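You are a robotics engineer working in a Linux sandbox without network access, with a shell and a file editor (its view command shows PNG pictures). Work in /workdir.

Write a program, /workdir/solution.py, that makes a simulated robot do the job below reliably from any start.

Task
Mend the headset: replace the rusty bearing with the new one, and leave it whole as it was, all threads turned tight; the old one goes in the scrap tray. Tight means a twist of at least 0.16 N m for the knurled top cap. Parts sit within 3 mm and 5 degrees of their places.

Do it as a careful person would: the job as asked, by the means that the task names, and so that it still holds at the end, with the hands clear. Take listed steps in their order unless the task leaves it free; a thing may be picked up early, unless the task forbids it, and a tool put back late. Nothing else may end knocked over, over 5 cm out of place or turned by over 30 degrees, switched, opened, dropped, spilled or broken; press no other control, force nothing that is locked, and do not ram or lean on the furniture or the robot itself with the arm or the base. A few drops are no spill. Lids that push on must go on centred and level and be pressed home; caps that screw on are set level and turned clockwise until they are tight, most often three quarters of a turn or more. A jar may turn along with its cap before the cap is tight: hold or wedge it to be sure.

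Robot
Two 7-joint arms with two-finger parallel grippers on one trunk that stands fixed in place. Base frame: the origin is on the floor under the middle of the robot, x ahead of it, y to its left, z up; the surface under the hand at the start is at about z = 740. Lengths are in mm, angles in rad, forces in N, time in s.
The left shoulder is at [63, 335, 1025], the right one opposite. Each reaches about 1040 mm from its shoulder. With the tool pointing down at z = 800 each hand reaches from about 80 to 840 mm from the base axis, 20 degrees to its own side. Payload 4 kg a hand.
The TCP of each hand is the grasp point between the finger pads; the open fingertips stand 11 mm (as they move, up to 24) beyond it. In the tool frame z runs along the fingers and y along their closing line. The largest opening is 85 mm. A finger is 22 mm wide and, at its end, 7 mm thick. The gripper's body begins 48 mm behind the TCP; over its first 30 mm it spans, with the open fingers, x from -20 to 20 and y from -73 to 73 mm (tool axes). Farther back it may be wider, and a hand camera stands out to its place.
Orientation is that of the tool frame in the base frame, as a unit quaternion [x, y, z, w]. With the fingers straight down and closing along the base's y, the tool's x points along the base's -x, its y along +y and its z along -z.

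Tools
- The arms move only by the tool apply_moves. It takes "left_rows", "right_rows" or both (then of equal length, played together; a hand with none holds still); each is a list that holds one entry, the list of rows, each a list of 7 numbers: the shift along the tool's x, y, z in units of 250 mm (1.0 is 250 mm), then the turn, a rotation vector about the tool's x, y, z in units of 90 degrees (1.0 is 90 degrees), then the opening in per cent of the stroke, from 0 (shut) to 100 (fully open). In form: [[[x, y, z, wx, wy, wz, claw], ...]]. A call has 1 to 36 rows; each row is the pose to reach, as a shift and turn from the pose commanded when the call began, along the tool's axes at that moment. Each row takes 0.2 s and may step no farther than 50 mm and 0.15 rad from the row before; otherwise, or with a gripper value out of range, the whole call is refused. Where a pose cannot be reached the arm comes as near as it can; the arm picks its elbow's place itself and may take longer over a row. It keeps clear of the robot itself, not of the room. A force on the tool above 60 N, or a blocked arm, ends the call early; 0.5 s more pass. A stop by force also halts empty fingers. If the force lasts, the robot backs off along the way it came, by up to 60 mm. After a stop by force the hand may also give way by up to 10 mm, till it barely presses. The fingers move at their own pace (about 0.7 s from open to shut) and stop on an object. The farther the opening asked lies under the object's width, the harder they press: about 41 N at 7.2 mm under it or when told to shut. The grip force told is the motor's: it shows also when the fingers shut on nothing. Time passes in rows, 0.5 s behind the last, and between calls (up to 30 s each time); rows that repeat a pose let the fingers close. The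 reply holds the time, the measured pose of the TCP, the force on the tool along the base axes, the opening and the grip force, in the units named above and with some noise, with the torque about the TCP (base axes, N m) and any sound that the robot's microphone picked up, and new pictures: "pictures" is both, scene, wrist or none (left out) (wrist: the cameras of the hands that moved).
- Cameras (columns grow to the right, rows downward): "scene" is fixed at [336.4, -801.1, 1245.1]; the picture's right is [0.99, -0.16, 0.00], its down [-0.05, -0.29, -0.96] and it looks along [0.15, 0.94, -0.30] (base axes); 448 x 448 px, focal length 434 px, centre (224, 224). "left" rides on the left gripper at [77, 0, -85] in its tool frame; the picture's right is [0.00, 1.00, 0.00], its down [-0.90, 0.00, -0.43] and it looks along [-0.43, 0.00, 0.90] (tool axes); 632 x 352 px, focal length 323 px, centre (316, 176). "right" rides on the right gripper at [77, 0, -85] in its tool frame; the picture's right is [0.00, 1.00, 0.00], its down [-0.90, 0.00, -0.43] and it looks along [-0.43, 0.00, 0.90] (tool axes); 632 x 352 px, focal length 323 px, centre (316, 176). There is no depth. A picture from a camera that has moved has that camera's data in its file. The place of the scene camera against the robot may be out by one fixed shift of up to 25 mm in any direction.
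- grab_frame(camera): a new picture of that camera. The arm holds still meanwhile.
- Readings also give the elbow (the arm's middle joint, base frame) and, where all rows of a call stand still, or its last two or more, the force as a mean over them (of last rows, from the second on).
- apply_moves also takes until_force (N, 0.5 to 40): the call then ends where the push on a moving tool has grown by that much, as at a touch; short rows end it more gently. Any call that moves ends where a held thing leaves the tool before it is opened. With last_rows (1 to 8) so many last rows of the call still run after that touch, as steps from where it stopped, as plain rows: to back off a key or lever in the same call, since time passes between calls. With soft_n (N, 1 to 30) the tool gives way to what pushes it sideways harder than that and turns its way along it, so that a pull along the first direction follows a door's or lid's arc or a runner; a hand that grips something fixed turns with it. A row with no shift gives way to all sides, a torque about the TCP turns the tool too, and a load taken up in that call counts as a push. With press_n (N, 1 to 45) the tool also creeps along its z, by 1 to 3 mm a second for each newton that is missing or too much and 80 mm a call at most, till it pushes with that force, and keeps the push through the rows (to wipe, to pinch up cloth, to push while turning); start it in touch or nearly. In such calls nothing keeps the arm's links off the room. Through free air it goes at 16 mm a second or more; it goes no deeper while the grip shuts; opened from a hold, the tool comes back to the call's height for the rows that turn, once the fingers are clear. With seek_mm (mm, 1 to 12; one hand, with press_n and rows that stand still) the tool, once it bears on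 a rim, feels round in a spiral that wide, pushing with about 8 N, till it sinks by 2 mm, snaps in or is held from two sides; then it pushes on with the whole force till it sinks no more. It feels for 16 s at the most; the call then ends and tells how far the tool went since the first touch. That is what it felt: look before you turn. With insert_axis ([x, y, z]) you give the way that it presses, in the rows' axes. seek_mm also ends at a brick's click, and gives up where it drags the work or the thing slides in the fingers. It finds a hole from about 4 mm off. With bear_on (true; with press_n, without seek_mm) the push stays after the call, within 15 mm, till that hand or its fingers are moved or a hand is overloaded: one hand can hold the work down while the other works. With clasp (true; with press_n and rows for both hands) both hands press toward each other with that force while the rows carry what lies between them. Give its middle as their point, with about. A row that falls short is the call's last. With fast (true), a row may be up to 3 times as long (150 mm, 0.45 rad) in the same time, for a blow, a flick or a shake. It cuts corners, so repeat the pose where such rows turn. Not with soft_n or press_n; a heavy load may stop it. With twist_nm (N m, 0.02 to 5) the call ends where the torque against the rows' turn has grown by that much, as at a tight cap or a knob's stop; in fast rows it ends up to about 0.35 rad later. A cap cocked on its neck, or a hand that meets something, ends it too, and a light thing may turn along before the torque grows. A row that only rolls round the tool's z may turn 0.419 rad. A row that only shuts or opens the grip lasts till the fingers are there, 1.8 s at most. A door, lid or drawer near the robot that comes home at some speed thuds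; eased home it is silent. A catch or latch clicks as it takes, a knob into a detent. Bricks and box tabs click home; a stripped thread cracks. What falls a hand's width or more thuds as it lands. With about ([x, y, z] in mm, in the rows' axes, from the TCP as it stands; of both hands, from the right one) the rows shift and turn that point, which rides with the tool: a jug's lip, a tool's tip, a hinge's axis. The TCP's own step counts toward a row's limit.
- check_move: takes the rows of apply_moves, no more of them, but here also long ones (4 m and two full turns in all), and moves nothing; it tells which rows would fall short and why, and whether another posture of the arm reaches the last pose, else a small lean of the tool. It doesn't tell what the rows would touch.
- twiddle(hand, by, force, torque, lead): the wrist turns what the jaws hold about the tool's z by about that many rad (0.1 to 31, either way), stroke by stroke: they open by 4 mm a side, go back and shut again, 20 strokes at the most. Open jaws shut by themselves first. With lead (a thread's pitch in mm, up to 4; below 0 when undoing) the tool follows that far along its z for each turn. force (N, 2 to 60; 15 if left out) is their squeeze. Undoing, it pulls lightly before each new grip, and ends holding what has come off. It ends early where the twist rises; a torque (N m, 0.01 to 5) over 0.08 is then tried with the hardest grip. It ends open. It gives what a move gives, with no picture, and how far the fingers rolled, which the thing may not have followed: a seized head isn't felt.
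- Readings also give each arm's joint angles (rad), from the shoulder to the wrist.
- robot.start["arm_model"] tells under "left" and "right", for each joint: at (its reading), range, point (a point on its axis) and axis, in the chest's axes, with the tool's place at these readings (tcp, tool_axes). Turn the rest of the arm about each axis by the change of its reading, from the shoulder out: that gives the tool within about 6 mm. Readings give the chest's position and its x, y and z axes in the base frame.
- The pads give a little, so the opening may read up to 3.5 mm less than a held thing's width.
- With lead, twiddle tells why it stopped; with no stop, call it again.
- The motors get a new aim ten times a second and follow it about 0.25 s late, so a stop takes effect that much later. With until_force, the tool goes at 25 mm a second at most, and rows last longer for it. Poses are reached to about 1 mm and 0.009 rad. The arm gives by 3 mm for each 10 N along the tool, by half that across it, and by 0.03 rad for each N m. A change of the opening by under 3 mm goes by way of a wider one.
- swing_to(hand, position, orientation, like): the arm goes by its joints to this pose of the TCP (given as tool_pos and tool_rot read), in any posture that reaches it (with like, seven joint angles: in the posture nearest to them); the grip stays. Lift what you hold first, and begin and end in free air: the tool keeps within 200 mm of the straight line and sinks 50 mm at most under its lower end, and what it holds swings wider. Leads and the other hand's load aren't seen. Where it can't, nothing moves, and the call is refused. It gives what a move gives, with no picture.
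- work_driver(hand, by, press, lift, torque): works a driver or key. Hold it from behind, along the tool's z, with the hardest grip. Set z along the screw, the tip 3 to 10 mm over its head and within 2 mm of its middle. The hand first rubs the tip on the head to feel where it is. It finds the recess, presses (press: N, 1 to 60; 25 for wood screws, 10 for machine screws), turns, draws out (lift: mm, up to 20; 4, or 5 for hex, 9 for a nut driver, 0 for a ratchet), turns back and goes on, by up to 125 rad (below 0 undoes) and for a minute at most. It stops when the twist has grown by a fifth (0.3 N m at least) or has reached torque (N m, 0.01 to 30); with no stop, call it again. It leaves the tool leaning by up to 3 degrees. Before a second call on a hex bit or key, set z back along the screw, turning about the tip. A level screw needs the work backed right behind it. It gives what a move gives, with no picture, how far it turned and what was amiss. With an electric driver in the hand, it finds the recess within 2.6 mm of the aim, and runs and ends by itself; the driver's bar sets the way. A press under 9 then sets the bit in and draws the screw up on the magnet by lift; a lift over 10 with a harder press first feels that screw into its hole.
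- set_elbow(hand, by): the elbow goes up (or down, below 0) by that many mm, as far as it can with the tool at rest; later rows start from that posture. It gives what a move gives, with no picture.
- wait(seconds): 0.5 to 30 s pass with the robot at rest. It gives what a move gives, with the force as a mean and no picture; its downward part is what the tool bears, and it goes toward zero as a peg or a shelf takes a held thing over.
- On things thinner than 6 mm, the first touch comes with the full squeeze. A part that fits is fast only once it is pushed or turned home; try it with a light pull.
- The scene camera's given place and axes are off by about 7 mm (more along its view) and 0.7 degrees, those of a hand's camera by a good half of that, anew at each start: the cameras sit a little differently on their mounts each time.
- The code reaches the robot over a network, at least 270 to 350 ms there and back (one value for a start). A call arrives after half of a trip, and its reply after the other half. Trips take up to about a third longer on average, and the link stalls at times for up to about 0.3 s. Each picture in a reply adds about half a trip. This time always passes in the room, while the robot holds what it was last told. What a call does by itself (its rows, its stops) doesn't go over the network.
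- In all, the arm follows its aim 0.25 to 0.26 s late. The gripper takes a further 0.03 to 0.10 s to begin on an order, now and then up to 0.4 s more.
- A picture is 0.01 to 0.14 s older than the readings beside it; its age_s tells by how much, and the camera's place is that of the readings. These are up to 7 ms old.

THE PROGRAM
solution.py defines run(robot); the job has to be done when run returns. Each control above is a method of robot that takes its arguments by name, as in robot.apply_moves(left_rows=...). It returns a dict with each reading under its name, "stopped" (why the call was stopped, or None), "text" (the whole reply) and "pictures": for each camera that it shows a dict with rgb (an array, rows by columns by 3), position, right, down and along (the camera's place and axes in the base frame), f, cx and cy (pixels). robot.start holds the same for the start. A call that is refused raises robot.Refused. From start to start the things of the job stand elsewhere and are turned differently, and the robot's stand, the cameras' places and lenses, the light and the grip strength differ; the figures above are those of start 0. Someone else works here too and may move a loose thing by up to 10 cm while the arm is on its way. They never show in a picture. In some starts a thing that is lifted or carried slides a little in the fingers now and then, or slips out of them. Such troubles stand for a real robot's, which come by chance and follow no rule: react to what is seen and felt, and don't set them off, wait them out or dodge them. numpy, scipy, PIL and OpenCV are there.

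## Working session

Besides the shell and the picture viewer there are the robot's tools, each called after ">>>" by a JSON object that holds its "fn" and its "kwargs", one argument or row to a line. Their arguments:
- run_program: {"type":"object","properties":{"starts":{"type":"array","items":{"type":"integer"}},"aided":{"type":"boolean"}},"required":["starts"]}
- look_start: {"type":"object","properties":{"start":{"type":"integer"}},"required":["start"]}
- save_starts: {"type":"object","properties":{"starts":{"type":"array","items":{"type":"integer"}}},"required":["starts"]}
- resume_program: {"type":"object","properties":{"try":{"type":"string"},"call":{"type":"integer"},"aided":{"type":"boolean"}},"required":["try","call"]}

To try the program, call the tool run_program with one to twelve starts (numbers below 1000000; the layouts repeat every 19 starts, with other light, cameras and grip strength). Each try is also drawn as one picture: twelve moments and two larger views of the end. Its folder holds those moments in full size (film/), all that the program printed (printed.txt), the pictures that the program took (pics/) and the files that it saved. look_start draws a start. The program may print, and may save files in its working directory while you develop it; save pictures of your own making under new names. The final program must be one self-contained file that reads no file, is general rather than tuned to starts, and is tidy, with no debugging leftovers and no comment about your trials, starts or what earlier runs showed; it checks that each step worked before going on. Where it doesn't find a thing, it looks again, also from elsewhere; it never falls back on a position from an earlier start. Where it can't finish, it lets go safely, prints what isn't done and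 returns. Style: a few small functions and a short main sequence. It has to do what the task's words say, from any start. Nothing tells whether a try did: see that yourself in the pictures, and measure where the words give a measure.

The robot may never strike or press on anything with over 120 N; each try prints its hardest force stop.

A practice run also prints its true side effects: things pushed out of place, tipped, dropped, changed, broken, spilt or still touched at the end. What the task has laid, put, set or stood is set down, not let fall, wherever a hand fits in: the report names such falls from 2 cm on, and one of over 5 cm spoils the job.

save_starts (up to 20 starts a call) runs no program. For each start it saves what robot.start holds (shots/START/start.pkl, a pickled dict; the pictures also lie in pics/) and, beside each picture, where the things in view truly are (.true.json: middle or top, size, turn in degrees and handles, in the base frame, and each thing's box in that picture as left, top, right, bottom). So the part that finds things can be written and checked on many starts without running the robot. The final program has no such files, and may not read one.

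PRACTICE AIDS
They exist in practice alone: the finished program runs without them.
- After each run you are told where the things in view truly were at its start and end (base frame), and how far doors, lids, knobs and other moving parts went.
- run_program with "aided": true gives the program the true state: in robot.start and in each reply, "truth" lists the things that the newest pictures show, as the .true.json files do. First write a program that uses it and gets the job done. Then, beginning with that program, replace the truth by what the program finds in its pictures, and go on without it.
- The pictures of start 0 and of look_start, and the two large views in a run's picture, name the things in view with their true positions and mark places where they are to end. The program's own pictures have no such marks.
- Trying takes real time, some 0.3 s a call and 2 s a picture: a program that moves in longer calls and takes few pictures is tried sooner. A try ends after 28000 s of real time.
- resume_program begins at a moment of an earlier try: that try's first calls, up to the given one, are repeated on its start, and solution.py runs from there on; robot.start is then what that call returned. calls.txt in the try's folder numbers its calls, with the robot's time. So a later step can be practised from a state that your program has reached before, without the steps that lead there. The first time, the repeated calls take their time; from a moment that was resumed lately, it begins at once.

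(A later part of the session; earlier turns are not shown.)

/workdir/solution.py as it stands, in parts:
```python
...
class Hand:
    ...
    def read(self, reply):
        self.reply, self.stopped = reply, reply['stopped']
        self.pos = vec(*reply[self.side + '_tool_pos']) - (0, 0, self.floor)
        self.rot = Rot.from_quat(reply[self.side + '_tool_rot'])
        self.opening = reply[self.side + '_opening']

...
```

```bash
cd /workdir && grep -nE "^ *(> (examine|locate|turn_over|pick_up|bring)|pose|< (examine|pick_up|guess))" runs/020_start4/trace.txt | cut -c1-200 | head -120
```

```text
37: > locate(new bearing)
42:  < guess = [418.2, -176.2, 0.0, 0.0, 0.0]
43:  > examine(new bearing,[418.2, -176.2, 0.0, 0.0, 0.0])
48:  < examine = True
49:    pose [414.8, -170.0, 10.0, 0.0, 0.0] flipped False TRUE [416.0, -170.0] z10..17 yaw -90.0 tilt 0
57:> pick_up(new bearing)
58: > locate(new bearing)
65:    pose [414.8, -169.7, 10.0, 0.0, 0.0] flipped False TRUE [416.0, -170.0] z10..17 yaw -90.0 tilt 0
72:< pick_up = True
73:> turn_over(new bearing)
89:> examine(new bearing,[429.8, 5.7, 0.0, 0.0, 0.0])
94:< examine = True
95:  pose [430.0, 5.6, 0.0, 0.0, 0.0] flipped False TRUE [431.0, 5.0] z0..7 yaw 159.0 tilt 180
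96:> bring(new bearing,park)
97: > pick_up(new bearing)
98:  > locate(new bearing)
105:     pose [430.5, 5.4, 0.0, 0.0, 0.0] flipped True TRUE [431.0, 5.0] z0..7 yaw 159.0 tilt 180
112: < pick_up = True
113: > turn_over(new bearing)
129: > pick_up(new bearing)
130:  > locate(new bearing)
137:     pose [428.6, 6.2, 0.0, 0.0, 0.0] flipped False TRUE [430.0, 6.0] z0..7 yaw -90.0 tilt 0
144: < pick_up = True
154:     pose [449.8, -249.4, 0.0, 0.0, 0.0] flipped False TRUE [450.0, -250.0] z0..7 yaw -90.0 tilt 0
157:> pick_up(new bearing)
158: > locate(new bearing)
165:    pose [449.4, -249.4, 0.0, 0.0, 0.0] flipped False TRUE [450.0, -250.0] z0..7 yaw -90.0 tilt 0
172:< pick_up = True
178:> locate(new bearing)
183: < guess = [560.4, -67.0, 0.0, 0.0, 0.0]
184: > examine(new bearing,[560.4, -67.0, 0.0, 0.0, 0.0])
192: < examine = True
193:   pose [555.0, -69.0, 10.0, 0.0, 0.0] flipped False TRUE [558.0, -66.0] z-1..21 yaw -79.0 tilt 20
194:> bring(new bearing,park)
195: > pick_up(new bearing)
196:  > locate(new bearing)
204:     pose [554.9, -69.1, 10.0, 0.0, 0.0] flipped False TRUE [558.0, -66.0] z-1..21 yaw -79.0 tilt 20
210: < pick_up = False
211: > pick_up(new bearing)
212:  > locate(new bearing)
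220:     pose [555.2, -69.5, 10.0, 0.0, 0.0] flipped False TRUE [558.0, -66.0] z-1..21 yaw -79.0 tilt 20
228: < pick_up = False
229: > pick_up(new bearing)
230:  > locate(new bearing)
238:     pose [553.1, -61.0, 10.0, 0.0, 0.0] flipped False TRUE [555.0, -57.0] z-2..22 yaw -66.0 tilt 20
243: < pick_up = False
244: > pick_up(new bearing)
245:  > locate(new bearing)
253:     pose [553.1, -61.0, 10.0, 0.0, 0.0] flipped False TRUE [555.0, -57.0] z-2..22 yaw -66.0 tilt 20
254:   > examine(new bearing,[553.1, -61.0, 10.0, 0.0, 0.0])
261:   < examine = True
262:     pose [528.2, -41.0, 20.7, 73.1, -41.8] flipped False TRUE [555.0, -57.0] z-2..22 yaw -66.0 tilt 20
272: < pick_up = False
273: > pick_up(new bearing)
274:  > locate(new bearing)
282:     pose [528.2, -41.0, 20.7, 73.1, -41.8] flipped False TRUE [555.0, -57.0] z-2..22 yaw -66.0 tilt 20
283:   > examine(new bearing,[528.2, -41.0, 20.7, 73.1, -41.8])
290:   < examine = False
291:     pose None flipped False TRUE [555.0, -57.0] z-2..22 yaw -66.0 tilt 20
297:   < guess = [407.0, -174.1, 0.0, 0.0, 0.0]
298:   > examine(new bearing,[407.0, -174.1, 0.0, 0.0, 0.0])
304:   < examine = False
305:     pose None flipped False TRUE [555.0, -57.0] z-2..22 yaw -66.0 tilt 20
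309:   < guess = [491.0, -173.9, 0.0, 0.0, 0.0]
310:   > examine(new bearing,[491.0, -173.9, 0.0, 0.0, 0.0])
315:   < examine = False
316:     pose None flipped False TRUE [555.0, -57.0] z-2..22 yaw -66.0 tilt 20
321:   < guess = [555.4, -54.2, 0.0, 0.0, 0.0]
322:   > examine(new bearing,[555.4, -54.2, 0.0, 0.0, 0.0])
329:   < examine = True
330:     pose [592.8, -34.1, 28.2, -93.2, 0.4] flipped False TRUE [555.0, -57.0] z-2..22 yaw -66.0 tilt 20
335: < pick_up = False
336: > pick_up(new bearing)
337:  > locate(new bearing)
345:     pose [592.8, -34.1, 28.2, -93.2, 0.4] flipped False TRUE [555.0, -57.0] z-2..22 yaw -66.0 tilt 20
346:   > examine(new bearing,[592.8, -34.1, 28.2, -93.2, 0.4])
353:   < examine = False
354:     pose None flipped False TRUE [555.0, -57.0] z-2..22 yaw -66.0 tilt 20
359:   < guess = [555.9, -59.4, 0.0, 0.0, 0.0]
360:   > examine(new bearing,[555.9, -59.4, 0.0, 0.0, 0.0])
367:   < examine = True
368:     pose [592.9, -70.8, 20.6, -89.1, -4.3] flipped False TRUE [555.0, -57.0] z-2..22 yaw -66.0 tilt 20
373: < pick_up = False
374: > pick_up(new bearing)
375:  > locate(new bearing)
383:     pose [592.9, -70.8, 20.6, -89.1, -4.3] flipped False TRUE [555.0, -57.0] z-2..22 yaw -66.0 tilt 20
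384:   > examine(new bearing,[592.9, -70.8, 20.6, -89.1, -4.3])
391:   < examine = False
392:     pose None flipped False TRUE [555.0, -57.0] z-2..22 yaw -66.0 tilt 20
397:   < guess = [556.2, -57.8, 0.0, 0.0, 0.0]
398:   > examine(new bearing,[556.2, -57.8, 0.0, 0.0, 0.0])
405:   < examine = True
406:     pose [591.7, -70.5, 21.6, -88.7, -3.7] flipped False TRUE [555.0, -57.0] z-2..22 yaw -66.0 tilt 20
411: < pick_up = False
412: > pick_up(new bearing)
413:  > locate(new bearing)
421:     pose [591.7, -70.5, 21.6, -88.7, -3.7] flipped False TRUE [555.0, -57.0] z-2..22 yaw -66.0 tilt 20
422:   > examine(new bearing,[591.7, -70.5, 21.6, -88.7, -3.7])
429:   < examine = False
430:     pose None flipped False TRUE [555.0, -57.0] z-2..22 yaw -66.0 tilt 20
435:   < guess = [556.4, -58.3, 0.0, 0.0, 0.0]
436:   > examine(new bearing,[556.4, -58.3, 0.0, 0.0, 0.0])
443:   < examine = True
444:     pose [590.6, -70.9, 20.1, -89.1, -3.6] flipped False TRUE [555.0, -57.0] z-2..22 yaw -66.0 tilt 20
449: < pick_up = False
450: > pick_up(new bearing)
451:  > locate(new bearing)
459:     pose [590.6, -70.9, 20.1, -89.1, -3.6] flipped False TRUE [555.0, -57.0] z-2..22 yaw -66.0 tilt 20
460:   > examine(new bearing,[590.6, -70.9, 20.1, -89.1, -3.6])
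467:   < examine = False
468:     pose None flipped False TRUE [555.0, -57.0] z-2..22 yaw -66.0 tilt 20
473:   < guess = [556.2, -58.2, 0.0, 0.0, 0.0]
474:   > examine(new bearing,[556.2, -58.2, 0.0, 0.0, 0.0])
481:   < examine = True
482:     pose [592.6, -71.1, 18.9, -90.2, -4.3] flipped False TRUE [555.0, -57.0] z-2..22 yaw -66.0 tilt 20
487: < pick_up = False
488: > pick_up(new bearing)
489:  > locate(new bearing)
497:     pose [592.6, -71.1, 18.9, -90.2, -4.3] flipped False TRUE [555.0, -57.0] z-2..22 yaw -66.0 tilt 20
498:   > examine(new bearing,[592.6, -71.1, 18.9, -90.2, -4.3])
```

```bash
cd /workdir && grep -nE "^ *(> (examine|turn_over|bring)|pose|< (examine|pick_up|guess))" runs/020_start6/trace.txt | cut -c1-200 | head -120
```

```text
40:  < guess = [318.4, -176.6, 0.0, 0.0, 0.0]
41:  > examine(new bearing,[318.4, -176.6, 0.0, 0.0, 0.0])
46:  < examine = True
47:    pose [314.8, -170.5, 10.0, 0.0, 0.0] flipped False TRUE [316.0, -170.0] z10..17 yaw -90.0 tilt 0
63:    pose [314.3, -169.8, 10.0, 0.0, 0.0] flipped False TRUE [316.0, -170.0] z10..17 yaw -90.0 tilt 0
71:< pick_up = True
72:> turn_over(new bearing)
88:> examine(new bearing,[329.8, 5.5, 0.0, 0.0, 0.0])
93:< examine = True
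94:  pose [329.6, 5.8, -0.0, 0.0, 0.0] flipped False TRUE [330.0, 6.0] z0..7 yaw 159.0 tilt 180
95:> bring(new bearing,park)
104:     pose [329.8, 5.7, -0.0, 0.0, 0.0] flipped True TRUE [330.0, 6.0] z0..7 yaw 159.0 tilt 180
112: < pick_up = True
113: > turn_over(new bearing)
137:     pose [329.8, 5.5, 0.0, 0.0, 0.0] flipped False TRUE [308.0, -65.0] z0..7 yaw -82.0 tilt 0
138:   > examine(new bearing,[329.8, 5.5, 0.0, 0.0, 0.0])
143:   < examine = True
144:     pose [390.6, 21.6, 37.0, -90.0, 6.8] flipped False TRUE [302.0, -84.0] z0..7 yaw -82.0 tilt 0
155: < pick_up = False
165:     pose [390.6, 21.6, 37.0, -90.0, 6.8] flipped False TRUE [302.0, -84.0] z0..7 yaw -82.0 tilt 0
166:   > examine(new bearing,[390.6, 21.6, 37.0, -90.0, 6.8])
172:   < examine = False
173:     pose None flipped False TRUE [302.0, -84.0] z0..7 yaw -82.0 tilt 0
178:   < guess = [301.4, -85.5, 0.0, 0.0, 0.0]
179:   > examine(new bearing,[301.4, -85.5, 0.0, 0.0, 0.0])
184:   < examine = True
185:     pose [301.0, -84.2, 0.0, 0.0, 0.0] flipped False TRUE [302.0, -84.0] z0..7 yaw -82.0 tilt 0
193: < pick_up = True
203:     pose [349.7, -251.4, 0.0, 0.0, 0.0] flipped False TRUE [351.0, -251.0] z0..7 yaw -82.0 tilt 0
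214:    pose [349.8, -251.3, -0.0, 0.0, 0.0] flipped False TRUE [351.0, -251.0] z0..7 yaw -82.0 tilt 0
224:< pick_up = True
235: < guess = [457.9, -70.6, 0.0, 0.0, 0.0]
236: > examine(new bearing,[457.9, -70.6, 0.0, 0.0, 0.0])
244: < examine = True
245:   pose [457.9, -59.5, -12.0, 0.0, 0.0] flipped False TRUE [456.0, -65.0] z-1..21 yaw -92.0 tilt 20
246:> bring(new bearing,park)
256:     pose [457.5, -62.8, -12.0, 0.0, 0.0] flipped False TRUE [456.0, -65.0] z-1..21 yaw -92.0 tilt 20
262: < pick_up = False
272:     pose [457.5, -62.8, -12.0, 0.0, 0.0] flipped False TRUE [456.0, -65.0] z-1..21 yaw -92.0 tilt 20
273:   > examine(new bearing,[457.5, -62.8, -12.0, 0.0, 0.0])
280:   < examine = True
281:     pose [488.4, -31.0, 13.9, 45.0, 76.4] flipped False TRUE [456.0, -65.0] z-1..21 yaw -92.0 tilt 20
287: < pick_up = False
297:     pose [488.4, -31.0, 13.9, 45.0, 76.4] flipped False TRUE [456.0, -65.0] z-1..21 yaw -92.0 tilt 20
298:   > examine(new bearing,[488.4, -31.0, 13.9, 45.0, 76.4])
305:   < examine = False
306:     pose None flipped False TRUE [456.0, -65.0] z-1..21 yaw -92.0 tilt 20
312:   < guess = [457.7, -66.9, 0.0, 0.0, 0.0]
313:   > examine(new bearing,[457.7, -66.9, 0.0, 0.0, 0.0])
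321:   < examine = True
322:     pose [453.2, -68.3, 10.0, 0.0, 0.0] flipped False TRUE [456.0, -65.0] z-1..21 yaw -92.0 tilt 20
333: < pick_up = False
343:     pose [451.9, -62.5, 10.0, 0.0, 0.0] flipped False TRUE [455.0, -59.0] z-1..21 yaw -81.0 tilt 20
352: < pick_up = False
362:     pose [451.9, -62.5, 10.0, 0.0, 0.0] flipped False TRUE [441.0, -83.0] z0..7 yaw -87.0 tilt 0
363:   > examine(new bearing,[451.9, -62.5, 10.0, 0.0, 0.0])
370:   < examine = True
371:     pose [440.1, -83.5, 0.0, 0.0, 0.0] flipped False TRUE [441.0, -83.0] z0..7 yaw -87.0 tilt 0
378: < pick_up = True
388:     pose [354.7, -220.4, 0.0, 0.0, 0.0] flipped False TRUE [356.0, -220.0] z0..7 yaw -87.0 tilt 0
391:> bring(top cap,park)
428:     pose [395.7, -171.4, 14.0, 0.0, 0.0] flipped False TRUE [398.0, -171.0] z3..26 yaw -92.0 tilt 0
439:    pose [395.9, -171.7, 14.0, 0.0, 0.0] flipped False TRUE [398.0, -171.0] z3..26 yaw -92.0 tilt 0
449:< pick_up = True
450:> turn_over(top cap)
466:> examine(top cap,[329.8, 5.5, 10.0, 0.0, 0.0])
471:< examine = True
472:  pose [326.6, 5.8, 0.0, 0.0, 0.0] flipped False TRUE [328.0, 6.0] z0..23 yaw 162.0 tilt 180
473:> bring(top cap,park)
482:     pose [326.6, 5.8, 0.0, 0.0, 0.0] flipped True TRUE [328.0, 6.0] z0..23 yaw 162.0 tilt 180
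483:   > examine(top cap,[326.6, 5.8, 0.0, 0.0, 0.0])
488:   < examine = True
489:     pose [326.6, 5.8, 0.0, 0.0, 0.0] flipped False TRUE [328.0, 6.0] z0..23 yaw 162.0 tilt 180
497: < pick_up = True
509:     pose [394.7, -169.5, 14.0, 0.0, 0.0] flipped False TRUE [396.0, -169.0] z14..37 yaw 162.0 tilt 180
520:    pose [394.6, -169.7, 14.0, 0.0, 0.0] flipped False TRUE [396.0, -169.0] z14..37 yaw 162.0 tilt 180
529:< pick_up = True
540: < guess = [401.8, -179.2, 0.0, 0.0, 0.0]
541: > examine(top cap,[401.8, -179.2, 0.0, 0.0, 0.0])
546: < examine = True
547:   pose [393.4, -170.5, 14.0, 0.0, 0.0] flipped False TRUE [395.0, -170.0] z3..26 yaw -165.0 tilt 0
548:> bring(top cap,park)
557:     pose [393.6, -170.5, 14.0, 0.0, 0.0] flipped False TRUE [395.0, -170.0] z3..26 yaw -165.0 tilt 0
567: < pick_up = True
579:     pose [394.6, -170.5, 14.0, 0.0, 0.0] flipped False TRUE [396.0, -170.0] z3..26 yaw -165.0 tilt 0
607: < guess = [366.6, -99.4, 0.0, 0.0, 0.0]
608: > examine(clamp,[366.6, -99.4, 0.0, 0.0, 0.0])
613: < examine = False
614:   pose None flipped False TRUE [358.0, -92.0] z-8..43 yaw -8.0 tilt 90
642: < guess = [341.0, -92.7, 0.0, 0.0, 0.0]
643: > examine(clamp,[341.0, -92.7, 0.0, 0.0, 0.0])
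648: < examine = False
649:   pose None flipped False TRUE [358.0, -92.0] z-8..43 yaw -8.0 tilt 90
652: < guess = [356.6, -94.4, 0.0, 0.0, 0.0]
653: > examine(clamp,[356.6, -94.4, 0.0, 0.0, 0.0])
658: < examine = False
659:   pose None flipped False TRUE [358.0, -92.0] z-8..43 yaw -8.0 tilt 90
```

```bash
cd /workdir && cat dev/vis.py && sed -n 40,49p runs/020_start4/trace.txt | cut -c1-200; sed -n 89,95p runs/020_start4/trace.txt | cut -c1-200; sed -n 172,243p runs/020_start4/trace.txt | cut -c1-200; sed -n 112,144p runs/020_start6/trace.txt | cut -c1-220
```

```text
import itertools
import numpy as np, cv2
from scipy.spatial.transform import Rotation as Rot
from scipy.optimize import least_squares

WHOLE, NEAR, FAR = 0, 1, -1
def tube(outer, inner, height):
    return [(outer, height, WHOLE), (inner, height, WHOLE), (outer, 0, NEAR), (inner, 0, FAR)]
SHAPES = dict(
    holder=[(12, 14, WHOLE), (5, 14, WHOLE), (12, 0, NEAR)],
    steerer=[(14.3, -1, FAR), (4, 0, WHOLE)],
    orange=tube(17.5, 14.6, 10), gold=tube(17.5, 14.6, 10), blue=tube(17.5, 14.6, 5),
    clamp=tube(19, 14.6, 22), rusty=tube(20, 15, 7), new=tube(20, 15, 7),
    dust=[(22, 0, NEAR), (22, 6, FAR), (15, 11, WHOLE)],
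    cap=[(17.6, 13, WHOLE), (17.6, 0, NEAR)])

class View:
    def __init__(self, picture, mount=np.zeros(6)):
        self.picture = picture
        self.remount(mount)
        self.rgb = np.asarray(picture['rgb'], np.float32)
        self.slopes = {}
    def remount(self, mount):
        p = self.picture
        axes = np.array([p['right'], p['down'], p['along']], float).T
        self.origin = np.array(p['position'], float) + axes @ mount[:3]
        self.axes = axes @ Rot.from_rotvec(mount[3:], degrees=True).as_matrix()
    def project(self, points):
        d = (points - self.origin) @ self.axes
        return d[..., :2] / np.maximum(d[..., 2:], 1) * self.picture['f'] + [self.picture['cx'], self.picture['cy']]
    def onz(self, uv, z):
        p = self.picture
        d = self.axes @ [(uv[0]-p['cx'])/p['f'], (uv[1]-p['cy'])/p['f'], 1]
        return self.origin + d * (z - self.origin[2]) / d[2]
    def slope(self, blur):
        if blur not in self.slopes:
            soft = cv2.GaussianBlur(np.sqrt(self.rgb + 4), (0, 0), blur)
            self.slopes[blur] = [cv2.Sobel(soft, cv2.CV_32F, dx, 1 - dx) * blur / 8 for dx in (1, 0)]
        return self.slopes[blur]

def sample(image, uv):
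    return cv2.remap(image, (uv - 0.5).astype(np.float32), None, cv2.INTER_LINEAR)

def rim(shape, n=48):
    a = np.arange(n) * 2 * np.pi / n
    out = np.stack([np.cos(a), np.sin(a), 0 * a], 1)
    pts = np.concatenate([out * r + [0, 0, h] for r, h, _ in shape])
    return pts, np.tile(out, (len(shape), 1)), np.repeat([s for _, _, s in shape], n)

def edge_score(view, shape, poses, blur):
    pts, out, side = rim(shape)
    turn = Rot.from_rotvec(np.c_[poses[:, 3:5], np.zeros(len(poses))], degrees=True).as_matrix().transpose(0, 2, 1)
    world = pts @ turn + poses[:, None, :3]
    uv = view.project(world)
    t = view.project(world + np.cross([0, 0, 0.1], out) @ turn) - uv
    t /= np.linalg.norm(t, axis=-1, keepdims=True) + 1e-9
    gx, gy = (sample(g, uv) for g in view.slope(blur))
    across = np.linalg.norm(gx * t[..., 1:] - gy * t[..., :1], axis=-1)
    along = np.linalg.norm(gx * t[..., :1] + gy * t[..., 1:], axis=-1)
    e = np.maximum(across - along, 0)
    ray = view.origin - world
    facing = np.sum((out @ turn) * ray, -1) / np.linalg.norm(ray, axis=-1)
    w = np.where(side == 0, 1, np.clip(side * facing * 10, 0, 1))
    return np.sum(w * e / (e + 0.6), 1) / np.sum(w, 1)

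def refine(view, shape, pose, free, blurs=(2.0, 1.0), step=1.0):
    moves = np.array(list(itertools.product((0, -1, 1), repeat=len(free)))) @ np.array(free, float)
    pose = np.array(pose, float)
    for blur in blurs:
        s = step * blur / 2
        for _ in range(60):
            scores = edge_score(view, shape, pose + s * moves, blur)
            k = scores.argmax()
            pose = pose + s * moves[k]
            if k == 0:
                s /= 2
                if s < 0.04: break
    return pose, scores[k]
XY = np.eye(5)[:2]; XYZ = np.eye(5)[:3]
def scan(view, shape, centre, span, step, blur=2.0):
    g = np.arange(-span, span + 1e-6, step)
    poses = np.array([[centre[0] + a, centre[1] + b, centre[2], 0, 0] for a in g for b in g])
    return poses[edge_score(view, shape, poses, blur).argmax()]
def draw(view, shape, pose, zoom=3, half=70):
    pts, out, side = rim(shape)
    R = Rot.from_rotvec([*pose[3:5], 0], degrees=True)
    w = R.apply(pts) + pose[:3]
    vis = (side == 0) | (side * np.sum(R.apply(out) * (view.origin - w), -1) > 0)
    uv = view.project(w); c = uv.mean(0).astype(int)
    im = cv2.copyMakeBorder(view.picture['rgb'][..., ::-1], 300, 300, 300, 300, 0)
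    im = cv2.resize(im[c[1]-half+300:c[1]+half+300, c[0]-half+300:c[0]+half+300], None, fx=zoom, fy=zoom, interpolation=cv2.INTER_CUBIC)
    for p in uv[vis]:
        q = (p - c + half) * zoom - 0.5
        cv2.circle(im, (int(round(q[0])), int(round(q[1]))), 1, (0, 255, 0), -1)
    return im
def montage(ims, cols, path):
    ims = list(ims)
    while len(ims) % cols: ims.append(np.zeros_like(ims[0]))
    cv2.imwrite(path, np.vstack([np.hstack(ims[i:i+cols]) for i in range(0, len(ims), cols)]))
   < detect((view),steel,(0,0,0),where) = ([418.0, -175.7, 0.0, 0.0, 0.0],0.48)
   < detect((view),steel,(0,0,0),where) = ([418.2, -176.2, 0.0, 0.0, 0.0],0.55)
  < guess = [418.2, -176.2, 0.0, 0.0, 0.0]
  > examine(new bearing,[418.2, -176.2, 0.0, 0.0, 0.0])
   > grasp_for(new bearing)
   < grasp_for = [418.2, -176.2, 22.4, -20.0, 0.0]
   #17 t49.7    [417.2, -176.2, 141.6] [-20.0, 0.3] F 0.4  op 60.6   PIC11
   #18 t51.4    [416.9, -175.8, 78.9] [-20.0, 0.2] F 0.5  op 60.6   PIC12
  < examine = True
    pose [414.8, -170.0, 10.0, 0.0, 0.0] flipped False TRUE [416.0, -170.0] z10..17 yaw -90.0 tilt 0
> examine(new bearing,[429.8, 5.7, 0.0, 0.0, 0.0])
 > grasp_for(new bearing)
 < grasp_for = [429.8, 5.7, 22.4, -20.0, 0.0]
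 #39 t114.9    [430.9, 5.2, 142.9] [-19.8, 0.2] F 0.7  op 60.3   PIC17
 #40 t116.6    [430.0, 5.9, 78.9] [-20.2, -0.1] F 0.6  op 60.3   PIC18
< examine = True
  pose [430.0, 5.6, 0.0, 0.0, 0.0] flipped False TRUE [431.0, 5.0] z0..7 yaw 159.0 tilt 180
< pick_up = True
#73 t193.8    [556.6, -63.2, 326.0] [-20.1, 0.2] F 1.0  op 40.6   
#74 t194.8    [555.6, -64.0, 326.2] [-20.1, 0.0] F 0.7  op 40.6   
#75 t196.3    [555.8, -63.9, 325.3] [-20.1, 0.0] F 0.6  op 60.7  ['heard: thud, thud'] 
#76 t198.4    [554.9, -64.7, 325.1] [-20.1, 0.0] F 0.9  op 60.7   
#77 t199.4    [555.1, -64.6, 325.0] [-20.0, 0.3] F 0.8  op 60.7   
> locate(new bearing)
 #78 t202.2    [398.6, -41.9, 210.1] [-20.0, -0.1] F 0.1  op 85.2   PIC24
 > guess(new bearing,view,())
  < detect((view),steel,(0,0,0),where) = ([560.3, -64.5, 0.0, 0.0, 0.0],0.57)
  < detect((view),steel,(0,0,0),where) = ([560.4, -67.0, 0.0, 0.0, 0.0],0.59)
 < guess = [560.4, -67.0, 0.0, 0.0, 0.0]
 > examine(new bearing,[560.4, -67.0, 0.0, 0.0, 0.0])
  > grasp_for(new bearing)
  < grasp_for = [559.6, -69.3, 24.5, -290.0, -15.0]
  #79 t210.9    [515.4, -53.5, 324.5] [-155.1, -7.5] F 1.7  op 60.2   
  #80 t215.5    [559.6, -69.0, 325.4] [-290.1, -14.9] F 0.7  op 60.2   
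  #81 t222.0   until_f=8 [560.9, -69.3, 196.4] [-289.8, -15.3] F 1.3  op 60.2 row 4 : the force on the tool changed by as much as was asked; the commanded pose now lies  PIC25
  #82 t223.3    [560.9, -69.3, 196.5] [-289.8, -15.2] F 1.2  op 60.2   
  #83 t224.8   until_f=8 [560.5, -69.3, 195.7] [-289.8, -15.3] F 1.0  op 60.2 row 1 : the force on the tool changed by as much as was asked; the commanded pose now lies  PIC26
 < examine = True
   pose [555.0, -69.0, 10.0, 0.0, 0.0] flipped False TRUE [558.0, -66.0] z-1..21 yaw -79.0 tilt 20
> bring(new bearing,park)
 > pick_up(new bearing)
  > locate(new bearing)
   > grasp_for(new bearing)
   < grasp_for = [554.2, -71.2, 29.5, -290.0, -15.0]
   #84 t227.7    [560.6, -69.3, 196.7] [-289.8, -15.1] F 1.9  op 54.3   
   #85 t229.2   until_f=8 [560.5, -69.6, 195.2] [-289.8, -15.2] F 1.9  op 54.3 row 1 : the force on the tool changed by as much as was asked; the commanded pose now lies  PIC27
   > confirm(new bearing,view)
    < detect((view),steel,[10.0, 0.0, 0.0],<lambda>) = ([554.9, -69.1, 10.0, 0.0, 0.0],0.72)
   < confirm = True
     pose [554.9, -69.1, 10.0, 0.0, 0.0] flipped False TRUE [558.0, -66.0] z-1..21 yaw -79.0 tilt 20
  > grasp_for(new bearing)
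  < grasp_for = [554.1, -71.4, 29.5, -290.0, -15.0]
  #86 t230.6    [560.3, -69.7, 196.5] [-289.8, -15.1] F 0.4  op 54.3   
  #87 t232.0   until_f=8 [560.8, -69.7, 195.4] [-289.7, -15.4] F 0.4  op 54.3 row 1 : the force on the tool changed by as much as was asked; the commanded pose now lies  
  #88 t233.4    [559.4, -69.5, 196.0] [-289.7, -15.0] F 1.1  op 54.3   
 < pick_up = False
 > pick_up(new bearing)
  > locate(new bearing)
   > grasp_for(new bearing)
   < grasp_for = [553.4, -73.3, 30.0, -290.0, -28.0]
   #89 t235.5    [554.9, -72.7, 325.6] [-290.0, -27.7] F 0.8  op 54.3   
   #90 t246.4   until_f=8 [553.1, -75.7, 80.2] [-290.1, -28.1] F 0.7  op 54.3   PIC28
   > confirm(new bearing,view)
    < detect((view),steel,[10.0, 0.0, 0.0],<lambda>) = ([555.2, -69.5, 10.0, 0.0, 0.0],0.64)
   < confirm = True
     pose [555.2, -69.5, 10.0, 0.0, 0.0] flipped False TRUE [558.0, -66.0] z-1..21 yaw -79.0 tilt 20
  > grasp_for(new bearing)
  < grasp_for = [553.7, -73.6, 30.0, -290.0, -28.0]
  #91 t247.9    [553.3, -74.2, 80.5] [-290.1, -28.1] F 1.0  op 54.3   
  #92 t250.0   until_f=8 [551.9, -73.4, 49.2] [-290.1, -28.1] F 0.5  op 54.3   
  #93 t251.7   until_f=8 [553.7, -73.3, 30.1] [-290.2, -27.8] F 0.8  op 54.3   
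  #94 t253.1    [554.0, -73.8, 32.3] [-290.0, -27.9] F 2.4  op 30.3   
  #95 t254.5    [553.5, -72.9, 29.7] [-290.1, -28.1] F 0.3  op 54.4   
 < pick_up = False
 > pick_up(new bearing)
  > locate(new bearing)
   > grasp_for(new bearing)
   < grasp_for = [554.3, -71.8, 29.5, -290.0, -15.0]
   #96 t257.5    [555.4, -71.0, 325.4] [-290.1, -14.9] F 0.4  op 54.4   
   #97 t266.9   until_f=8 [554.6, -70.4, 124.4] [-290.1, -15.4] F 1.2  op 54.4 row 7 : the force on the tool changed by as much as was asked; the commanded pose now lies  PIC29
   > confirm(new bearing,view)
    < detect((view),steel,[10.0, 0.0, 0.0],<lambda>) = ([553.1, -61.0, 10.0, 0.0, 0.0],0.66)
   < confirm = True
     pose [553.1, -61.0, 10.0, 0.0, 0.0] flipped False TRUE [555.0, -57.0] z-2..22 yaw -66.0 tilt 20
  > grasp_for(new bearing)
  < grasp_for = [550.8, -60.2, 29.5, -20.0, -15.0]
  #98 t272.5    [553.5, -67.8, 323.3] [-188.2, -15.4] F 0.1  op 54.4   
  #99 t273.9    [553.3, -67.1, 323.6] [-188.3, -15.5] F 1.0  op 54.4   
 < pick_up = False
 < pick_up = True
 > turn_over(new bearing)
  #47 t140.8    [340.3, -19.5, 210.7] [-90.0, -0.2] F 1.1  op 40.2   
  #48 t144.4    [340.0, -19.2, 207.7] [-90.1, 89.9] F 0.6  op 40.2   PIC19
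  > check_hold(new bearing)
    held [-0.2, -1.1, 22.5] tilt 0.00
  #49 t150.1 L   [336.1, 57.0, 206.1] [-303.6, 90.2] F 1.1  op 58.1   
  #50 t152.5 L  until_f=6 [339.4, 17.8, 206.1] [-236.4, 89.8] F 0.9  op 58.1   
  #51 t154.0 L   [339.2, 17.8, 206.4] [-225.0, 89.8] F 1.4  op 40.4   
  #52 t155.5    [339.7, -19.4, 208.4] [-90.1, 89.9] F 0.4  op 58.3   
  #53 t157.2    [339.8, -80.3, 208.2] [-90.1, 89.9] F 1.0  op 58.3   
  #54 t161.1    [350.6, -238.1, 220.3] [-19.9, -0.1] F 0.4  op 58.3   
  #55 t163.6  set_e hand=right by=300 [350.5, -237.9, 220.4] [-19.8, -0.1] F 0.5  op 58.3   
  #56 t168.1 L   [329.8, 6.8, 56.3] [-180.3, -0.0] F 0.8  op 40.4   
  #57 t171.9 L  until_f=3 [329.1, 5.7, 22.6] [-180.3, -0.1] F 1.2  op 40.4 row 14 (left hand): the force on the tool changed by as much as was asked; the commanded p  
  #58 t173.4 L   [329.1, 5.7, 22.6] [-180.3, -0.1] F 0.6  op 54.4   
  #59 t179.2 L   [425.5, 589.2, 450.5] [-249.8, 0.4] F 0.6  op 54.4   
 > pick_up(new bearing)
  > locate(new bearing)
   > grasp_for(new bearing)
   < grasp_for = [329.8, 5.5, 22.4, -20.0, 0.0]
   #60 t182.0    [330.5, 3.9, 75.2] [-20.0, -0.0] F 0.9  op 54.1   PIC20
   > confirm(new bearing,view)
    < detect((view),steel,[0.0, 0.0, 0.0],<lambda>) = ([325.5, 6.5, 0.0, 0.0, 0.0],0.02)
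   < confirm = False
     pose [329.8, 5.5, 0.0, 0.0, 0.0] flipped False TRUE [308.0, -65.0] z0..7 yaw -82.0 tilt 0
   > examine(new bearing,[329.8, 5.5, 0.0, 0.0, 0.0])
    > grasp_for(new bearing)
    < grasp_for = [329.8, 5.5, 22.4, -20.0, 0.0]
    #61 t183.8    [327.4, 5.6, 142.3] [-20.0, 0.0] F 0.8  op 60.4   PIC21
    #62 t185.5    [329.5, 6.8, 77.8] [-19.9, -0.0] F 0.6  op 60.4   PIC22
   < examine = True
     pose [390.6, 21.6, 37.0, -90.0, 6.8] flipped False TRUE [302.0, -84.0] z0..7 yaw -82.0 tilt 0
```

```bash
cd /workdir && cat dev/build.sh && sh dev/build.sh && python3 -c "import ast;ast.parse(open('solution.py').read())"
```

```text
cat /workdir/dev/main.py $1 /workdir/dev/wrap.py > /workdir/solution.py; python3 -m py_compile /workdir/solution.py
```

>>> {"fn": "run_program", "kwargs": {
  "starts": [3,5,0],
  "aided": true
}}

```text
start 3: the program ran to its end; ended at 1009 s after 324 calls; force stops 0; side effects: none; picture: runs/021_start3/film.png
truly, at the start (base frame, mm): new bearing middle [466.0, -220.0, 765.0], turned -90.0 degrees; black dust cover middle [651.0, -89.0, 982.0], turned -90.0 degrees; gold steerer spacer middle [651.0, -89.0, 993.0], turned -90.0 degrees; orange steerer spacer middle [651.0, -89.0, 1003.0], turned -90.0 degrees; teal collar clamp middle [651.0, -83.0, 1019.0], turned -90.0 degrees; knurled top cap middle [651.0, -89.0, 1031.0], turned -90.0 degrees; rusty bearing middle [651.0, -89.0, 972.0], turned -90.0 degrees; scrap tray top [481.0, 250.0, 756.0], turned 90.0 degrees; purple scooter frame middle [651.0, 213.0, 890.0], turned -90.0 degrees
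truly, at the end (base frame, mm): new bearing middle [651.0, -90.0, 972.0], turned -88.0 degrees; black dust cover middle [651.0, -90.0, 982.0], turned -80.0 degrees; gold steerer spacer middle [651.0, -89.0, 993.0], turned -83.0 degrees; orange steerer spacer middle [651.0, -90.0, 1003.0], turned -86.0 degrees; teal collar clamp middle [651.0, -83.0, 1019.0], turned -92.0 degrees; knurled top cap middle [651.0, -89.0, 1031.0], turned -106.0 degrees; rusty bearing middle [484.0, 248.0, 759.0], turned -89.0 degrees; scrap tray top [481.0, 250.0, 756.0], turned 90.0 degrees; purple scooter frame middle [651.0, 213.0, 890.0], turned -90.0 degrees; headset kit board middle [566.0, 80.0, 800.0], turned -90.0 degrees; headset leaflet middle [967.0, 33.0, 873.0], turned -98.0 degrees
t 1008.7 retries: examine(new bearing)=True scrap(rusty bearing)@428 examine(rusty bearing)=True put_on(gold spacer)@643 enter(clamp)@766 put_on(clamp)@778

start 5: the program ran to its end; ended at 717 s after 218 calls; force stops 0; side effects: none; picture: runs/021_start5/film.png
truly, at the start (base frame, mm): new bearing middle [466.0, -270.0, 765.0], turned -90.0 degrees; black dust cover middle [651.0, -139.0, 982.0], turned -90.0 degrees; gold steerer spacer middle [651.0, -139.0, 993.0], turned -90.0 degrees; orange steerer spacer middle [651.0, -139.0, 1003.0], turned -90.0 degrees; teal collar clamp middle [651.0, -133.0, 1019.0], turned -90.0 degrees; knurled top cap middle [651.0, -139.0, 1031.0], turned -90.0 degrees; rusty bearing middle [651.0, -139.0, 972.0], turned -90.0 degrees; scrap tray top [481.0, 200.0, 756.0], turned 90.0 degrees; scrap tray middle [481.0, 200.0, 764.0], turned -90.0 degrees; purple scooter frame middle [651.0, 163.0, 890.0], turned -90.0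 degrees
truly, at the end (base frame, mm): new bearing middle [651.0, -140.0, 972.0], turned -88.0 degrees; black dust cover middle [651.0, -139.0, 982.0], turned -90.0 degrees; gold steerer spacer middle [651.0, -140.0, 993.0], turned -82.0 degrees; orange steerer spacer middle [651.0, -139.0, 1003.0], turned -80.0 degrees; teal collar clamp middle [502.0, -343.0, 763.0], turned -91.0 degrees; knurled top cap middle [547.0, -271.0, 766.0], turned -95.0 degrees; rusty bearing middle [482.0, 201.0, 759.0], turned 58.0 degrees; scrap tray top [481.0, 200.0, 756.0], turned 90.0 degrees; purple scooter frame middle [651.0, 163.0, 890.0], turned -90.0 degrees; headset kit board middle [566.0, 30.0, 800.0], turned -90.0 degrees; scrap tray middle [481.0, 200.0, 764.0], turned -90.0 degrees
Stopped, as the orange spacer is not to be seen. Not done: put on the orange spacer, put on the clamp, put on the top cap, tighten the top cap
t 716.9 retries: examine(new bearing)=True scrap(rusty bearing)@423 examine(rusty bearing)=True put_on(orange spacer)@662

start 0: the program ran to its end; ended at 485 s after 121 calls; force stops 0; side effects: hs worn was dropped, not set down; picture: runs/021_start0/film.png
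truly, at the start (base frame, mm): new bearing middle [416.0, -220.0, 765.0], turned -90.0 degrees; black dust cover middle [601.0, -90.0, 982.0], turned -90.0 degrees; gold steerer spacer middle [601.0, -90.0, 993.0], turned -90.0 degrees; orange steerer spacer middle [601.0, -90.0, 1003.0], turned -90.0 degrees; teal collar clamp middle [601.0, -83.0, 1019.0], turned -90.0 degrees; knurled top cap middle [601.0, -90.0, 1031.0], turned -90.0 degrees; rusty bearing middle [601.0, -90.0, 972.0], turned -90.0 degrees; scrap tray top [431.0, 250.0, 756.0], turned 90.0 degrees; purple scooter frame middle [601.0, 213.0, 890.0], turned -90.0 degrees; scrap tray middle [431.0, 250.0, 764.0], turned -90.0 degrees
truly, at the end (base frame, mm): new bearing middle [416.0, -220.0, 765.0], turned -90.0 degrees; blue compression ring middle [422.0, 96.0, 754.0], turned -90.0 degrees; black dust cover middle [486.0, 31.0, 763.0], turned -90.0 degrees; gold steerer spacer middle [486.0, 31.0, 757.0], turned -89.0 degrees; orange steerer spacer middle [422.0, 30.0, 757.0], turned -89.0 degrees; teal collar clamp middle [452.0, -294.0, 763.0], turned -90.0 degrees; knurled top cap middle [498.0, -220.0, 766.0], turned -96.0 degrees; scrap tray top [429.0, 252.0, 756.0], turned 89.0 degrees; purple scooter frame middle [601.0, 213.0, 890.0], turned -90.0 degrees; headset kit board middle [516.0, 80.0, 800.0], turned -90.0 degrees; scrap tray middle [429.0, 252.0, 764.0], turned -91.0 degrees
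Stopped, as the rusty bearing is not to be seen. Not done: scrap the rusty bearing, put on the new bearing, put on the compression ring, put on the dust cover, put on the gold spacer, put on the orange spacer, put on the clamp, put on the top cap, tighten the top cap
t 485.2 retries: examine(new bearing)=True scrap(rusty bearing)@426
```

```bash
cd /workdir; n=$(grep -n "bring(rusty" runs/021_start0/trace.txt | head -1 | cut -d: -f1); sed -n "$n,\$p" runs/021_start0/trace.txt | cut -c1-190 | head -90
```

```text
> bring(rusty bearing,scrap)
 > feel_top(rusty bearing)
  #97 t402.8    [600.7, -88.6, 322.7] [-20.0, 0.0] F 1.0  op 33.7   PIC29
  > follow_kit(view)
  < follow_kit = False
  #98 t408.7   until_f=5 [601.4, -89.3, 247.2] [-20.0, -0.1] F 1.0  op 33.7 row 22 : the force on the tool changed by as much as was asked; the commanded pose now lie  
 < feel_top = 224.03
 > take_off(rusty bearing,224.03)
  > straddle(rusty bearing,219.40)
   #99 t410.3    [601.5, -89.0, 249.2] [-20.0, -0.1] F 0.2  op 54.4   
   #100 t411.4    [600.3, -89.1, 249.1] [-20.0, -0.1] F 1.2  op 54.4   
   #101 t412.7   until_f=8 [601.3, -89.2, 241.8] [-20.0, -0.1] F 0.5  op 54.4   
  #102 t415.0    [601.3, -89.2, 241.6] [-20.0, 0.5] F 0.5  op 40.1   
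  #103 t419.4   until_f=20 [601.3, -88.8, 324.9] [-20.0, 0.0] F 0.8  op 40.1   
 < take_off = True
 > scrap(rusty bearing)
  #104 t423.6    [459.4, 178.8, 190.3] [-19.8, 0.2] F 1.5  op 30.2 row 17 : the held thing left the tool; the commanded pose is now the measured one  PIC30
  > look_for(scrap tray,spot_tray)
  < look_for = [427.2, 254.3]
  > set_down(rusty bearing,[427.2, 254.3],4)
   #105 t426.0    [430.2, 252.7, 45.0] [-20.1, 0.1] F 2.0  op 30.2   
  < set_down = False
 < scrap = False
 > feel_top(rusty bearing)
  #106 t431.4    [600.0, -91.0, 323.9] [-20.1, 0.2] F 0.6  op 33.0   PIC31
  > follow_kit(view)
  < follow_kit = False
  #107 t437.3   until_f=5 [600.5, -89.5, 242.4] [-20.1, 0.0] F 1.1  op 33.0 row 23 : the force on the tool changed by as much as was asked; the commanded pose now lie  
 < feel_top = 219.23
 #108 t438.9    [600.4, -89.3, 242.4] [-20.1, 0.0] F 1.2  op 53.4   
 #109 t440.9    [600.6, -89.4, 325.0] [-20.0, -0.1] F 0.9  op 53.4   
 > pick_up(rusty bearing)
  > locate(rusty bearing)
   #110 t443.8    [401.2, -88.8, 209.3] [-20.0, -0.2] F 1.2  op 85.3   PIC32
   > guess(rusty bearing,view,())
    < detect((view),brown,(0,0,0),where) = (None,0.00)
   > guess(rusty bearing,view,())
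    < detect((view),brown,(0,0,0),where) = (None,0.00)
   #111 t446.3    [412.0, -279.3, 210.7] [-20.1, -0.1] F 1.0  op 85.3   PIC33
   > guess(rusty bearing,view,())
    < detect((view),brown,(0,0,0),where) = (None,0.00)
   > guess(rusty bearing,view,())
    < detect((view),brown,(0,0,0),where) = (None,0.00)
   #112 t450.2    [409.4, 140.7, 209.4] [-20.0, -0.0] F 0.5  op 85.3   PIC34
   > guess(rusty bearing,view,())
    < detect((view),brown,(0,0,0),where) = (None,0.00)
   > guess(rusty bearing,view,())
    < detect((view),brown,(0,0,0),where) = (None,0.00)
   #113 t457.1    [564.2, -163.9, 325.3] [-153.8, 0.1] F 0.6  op 85.3   
   #114 t460.9    [631.8, -218.7, 324.3] [-249.8, -0.0] F 0.4  op 85.3   PIC35
   > guess(rusty bearing,view,())
    < detect((view),brown,(0,0,0),where) = (None,0.00)
   > guess(rusty bearing,view,())
    < detect((view),brown,(0,0,0),where) = (None,0.00)
   #115 t466.3    [637.7, -50.4, 323.6] [-142.6, 0.2] F 1.2  op 85.3   
   #116 t467.5    [637.7, -50.5, 323.6] [-142.6, 0.2] F 1.1  op 85.3   PIC36
   > guess(rusty bearing,view,())
    < detect((view),brown,(0,0,0),where) = ([461.0, -226.4, 0.0, 0.0, 0.0],0.13)
   > guess(rusty bearing,view,())
    < detect((view),brown,(0,0,0),where) = ([461.0, -226.4, 0.0, 0.0, 0.0],0.13)
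   #117 t473.5    [341.4, -89.1, 300.0] [-20.1, 0.1] F 0.8  op 85.3   PIC37
   > guess(rusty bearing,view,())
    < detect((view),brown,(0,0,0),where) = (None,0.00)
   > guess(rusty bearing,view,())
    < detect((view),brown,(0,0,0),where) = (None,0.00)
   #118 t477.2    [541.2, -239.5, 324.4] [-90.0, 0.1] F 1.4  op 85.3   PIC38
   > guess(rusty bearing,view,())
    < detect((view),brown,(0,0,0),where) = (None,0.00)
   > guess(rusty bearing,view,())
    < detect((view),brown,(0,0,0),where) = (None,0.00)
   #119 t481.8    [503.3, 134.5, 323.2] [-192.5, 0.2] F 1.0  op 85.3   PIC39
   > guess(rusty bearing,view,())
    < detect((view),brown,(0,0,0),where) = (None,0.00)
   > guess(rusty bearing,view,())
    < detect((view),brown,(0,0,0),where) = (None,0.00)
> withdraw()
 #120 t483.9    [503.3, 134.4, 323.3] [-192.4, 0.2] F 0.7  op 85.3   
 #121 t485.2    [502.4, 134.4, 329.3] [-192.4, 0.6] F 1.1  op 85.3   
```

```bash
cd /workdir && n=$(grep -n "bring(orange spacer,put_on" runs/021_start5/trace.txt | head -1 | cut -d: -f1); sed -n "$n,\$p" runs/021_start5/trace.txt | cut -c1-190 | head -70
```

```text
> bring(orange spacer,put_on)
 > pick_up(orange spacer)
  > locate(orange spacer)
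   > grasp_for(orange spacer)
   < grasp_for = [472.8, -21.2, 23.0, -20.0, 0.0]
   #182 t620.1    [471.4, -21.7, 70.2] [-20.0, 0.1] F 0.5  op 49.1   PIC51
   > confirm(orange spacer,view)
    < detect((view),orange,[0.0, 0.0, 0.0],<lambda>) = ([473.1, -21.1, 0.0, 0.0, 0.0],0.68)
   < confirm = True
     pose [473.1, -21.1, 0.0, 0.0, 0.0] flipped False TRUE [472.0, -20.0] z0..10 yaw -79.0 tilt 0
  > grasp_for(orange spacer)
  < grasp_for = [473.1, -21.1, 23.0, -20.0, 0.0]
  #183 t621.6    [473.4, -20.6, 44.2] [-19.9, -0.0] F 1.2  op 49.1   
  #184 t623.5   until_f=8 [473.9, -20.1, 24.4] [-19.9, 0.0] F 0.7  op 49.1   
  #185 t624.8    [473.9, -20.4, 24.9] [-19.9, 0.0] F 0.5  op 49.1   
  #186 t626.1    [473.7, -20.7, 23.6] [-19.9, 0.0] F 0.8  op 49.1   
  #187 t627.5    [473.3, -21.7, 22.9] [-19.9, 0.0] F 0.9  op 49.1   
  #188 t629.5    [474.2, -21.8, 23.0] [-19.9, 0.0] F 1.6  op 34.6   
 < pick_up = True
 > put_on(orange spacer)
  #189 t634.0    [651.8, -140.6, 326.0] [-19.9, 0.0] F 1.0  op 34.6   PIC52
  > check_hold(orange spacer)
    held [0.1, -0.0, 23.0] tilt 0.00
  > enter(orange spacer,276)
   #190 t638.0   until_f=4 [651.9, -139.5, 297.2] [-20.0, -0.5] F 3.4  op 34.6 row 12 : the force on the tool changed by as much as was asked; the commanded pose now lie  
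   #191 t639.3    [651.2, -139.2, 304.6] [-20.0, -0.4] F 0.9  op 34.6   PIC53
   > check_hold(orange spacer)
     held [0.6, -0.1, 23.0] tilt 0.00
   #192 t642.1   until_f=4 [652.5, -139.7, 296.5] [-20.1, 0.1] F 0.9  op 34.6 row 7 : the force on the tool changed by as much as was asked; the commanded pose now lies  
   #193 t643.4    [650.7, -138.8, 305.0] [-20.1, 0.1] F 0.8  op 34.6   PIC54
   > check_hold(orange spacer)
     held [0.3, 0.1, 23.0] tilt 0.00
   #194 t646.2   until_f=4 [653.7, -140.3, 296.9] [-20.1, 0.1] F 2.1  op 34.6 row 8 : the force on the tool changed by as much as was asked; the commanded pose now lies  
   #195 t647.6    [654.0, -140.3, 304.2] [-19.7, 0.1] F 0.8  op 34.6   PIC55
   > check_hold(orange spacer)
     held [0.5, -0.1, 23.0] tilt 0.00
   #196 t650.4   until_f=4 [653.2, -140.0, 292.3] [-20.1, 0.1] F 0.7  op 34.6   
  < enter = True
  #197 t652.7   until_f=9 [652.4, -140.4, 268.5] [-20.1, -0.1] F 4.1  op 34.6   
  #198 t654.6    [652.7, -139.5, 265.5] [-20.2, -0.1] F 0.8  op 50.2   
  #199 t656.3    [652.0, -138.3, 325.0] [-20.2, -0.1] F 1.1  op 50.2   
  > feel_top(orange spacer)
   #200 t657.6    [651.8, -139.9, 325.5] [-19.8, -0.1] F 0.8  op 33.3   PIC56
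   > follow_kit(view)
   < follow_kit = False
   #201 t661.8   until_f=5 [652.1, -140.1, 276.9] [-19.8, -0.1] F 1.8  op 34.7 row 15 : the force on the tool changed by as much as was asked; the commanded pose now lie  
  < feel_top = 253.73
 < put_on = False
 > feel_top(orange spacer)
  #202 t663.4    [650.9, -140.0, 326.7] [-19.8, -0.1] F 1.0  op 34.7   PIC57
  > follow_kit(view)
  < follow_kit = False
  #203 t667.6   until_f=5 [652.4, -140.0, 276.4] [-20.3, -0.1] F 1.0  op 34.7 row 15 : the force on the tool changed by as much as was asked; the commanded pose now lie  
 < feel_top = 253.23
 #204 t669.3    [652.5, -139.9, 276.4] [-20.3, 0.4] F 1.2  op 49.5   
 #205 t670.8    [652.9, -139.9, 324.1] [-20.3, -0.1] F 1.4  op 49.3   
 > pick_up(orange spacer)
  > locate(orange spacer)
   #206 t673.9    [451.8, -140.4, 209.7] [-20.3, -0.2] F 0.5  op 85.0   PIC58
   > guess(orange spacer,view,())
    < detect((view),orange,(0,0,0),where) = (None,0.00)
   > guess(orange spacer,view,())
    < detect((view),orange,(0,0,0),where) = (None,0.00)
   #207 t676.5    [461.0, -331.4, 210.1] [-20.0, -0.2] F 1.1  op 85.0   PIC59
   > guess(orange spacer,view,())
    < detect((view),orange,(0,0,0),where) = (None,0.00)
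   > guess(orange spacer,view,())
    < detect((view),orange,(0,0,0),where) = (None,0.00)
   #208 t680.5    [462.2, 89.0, 210.7] [-20.0, 0.0] F 0.8  op 85.0   PIC60
   > guess(orange spacer,view,())
```

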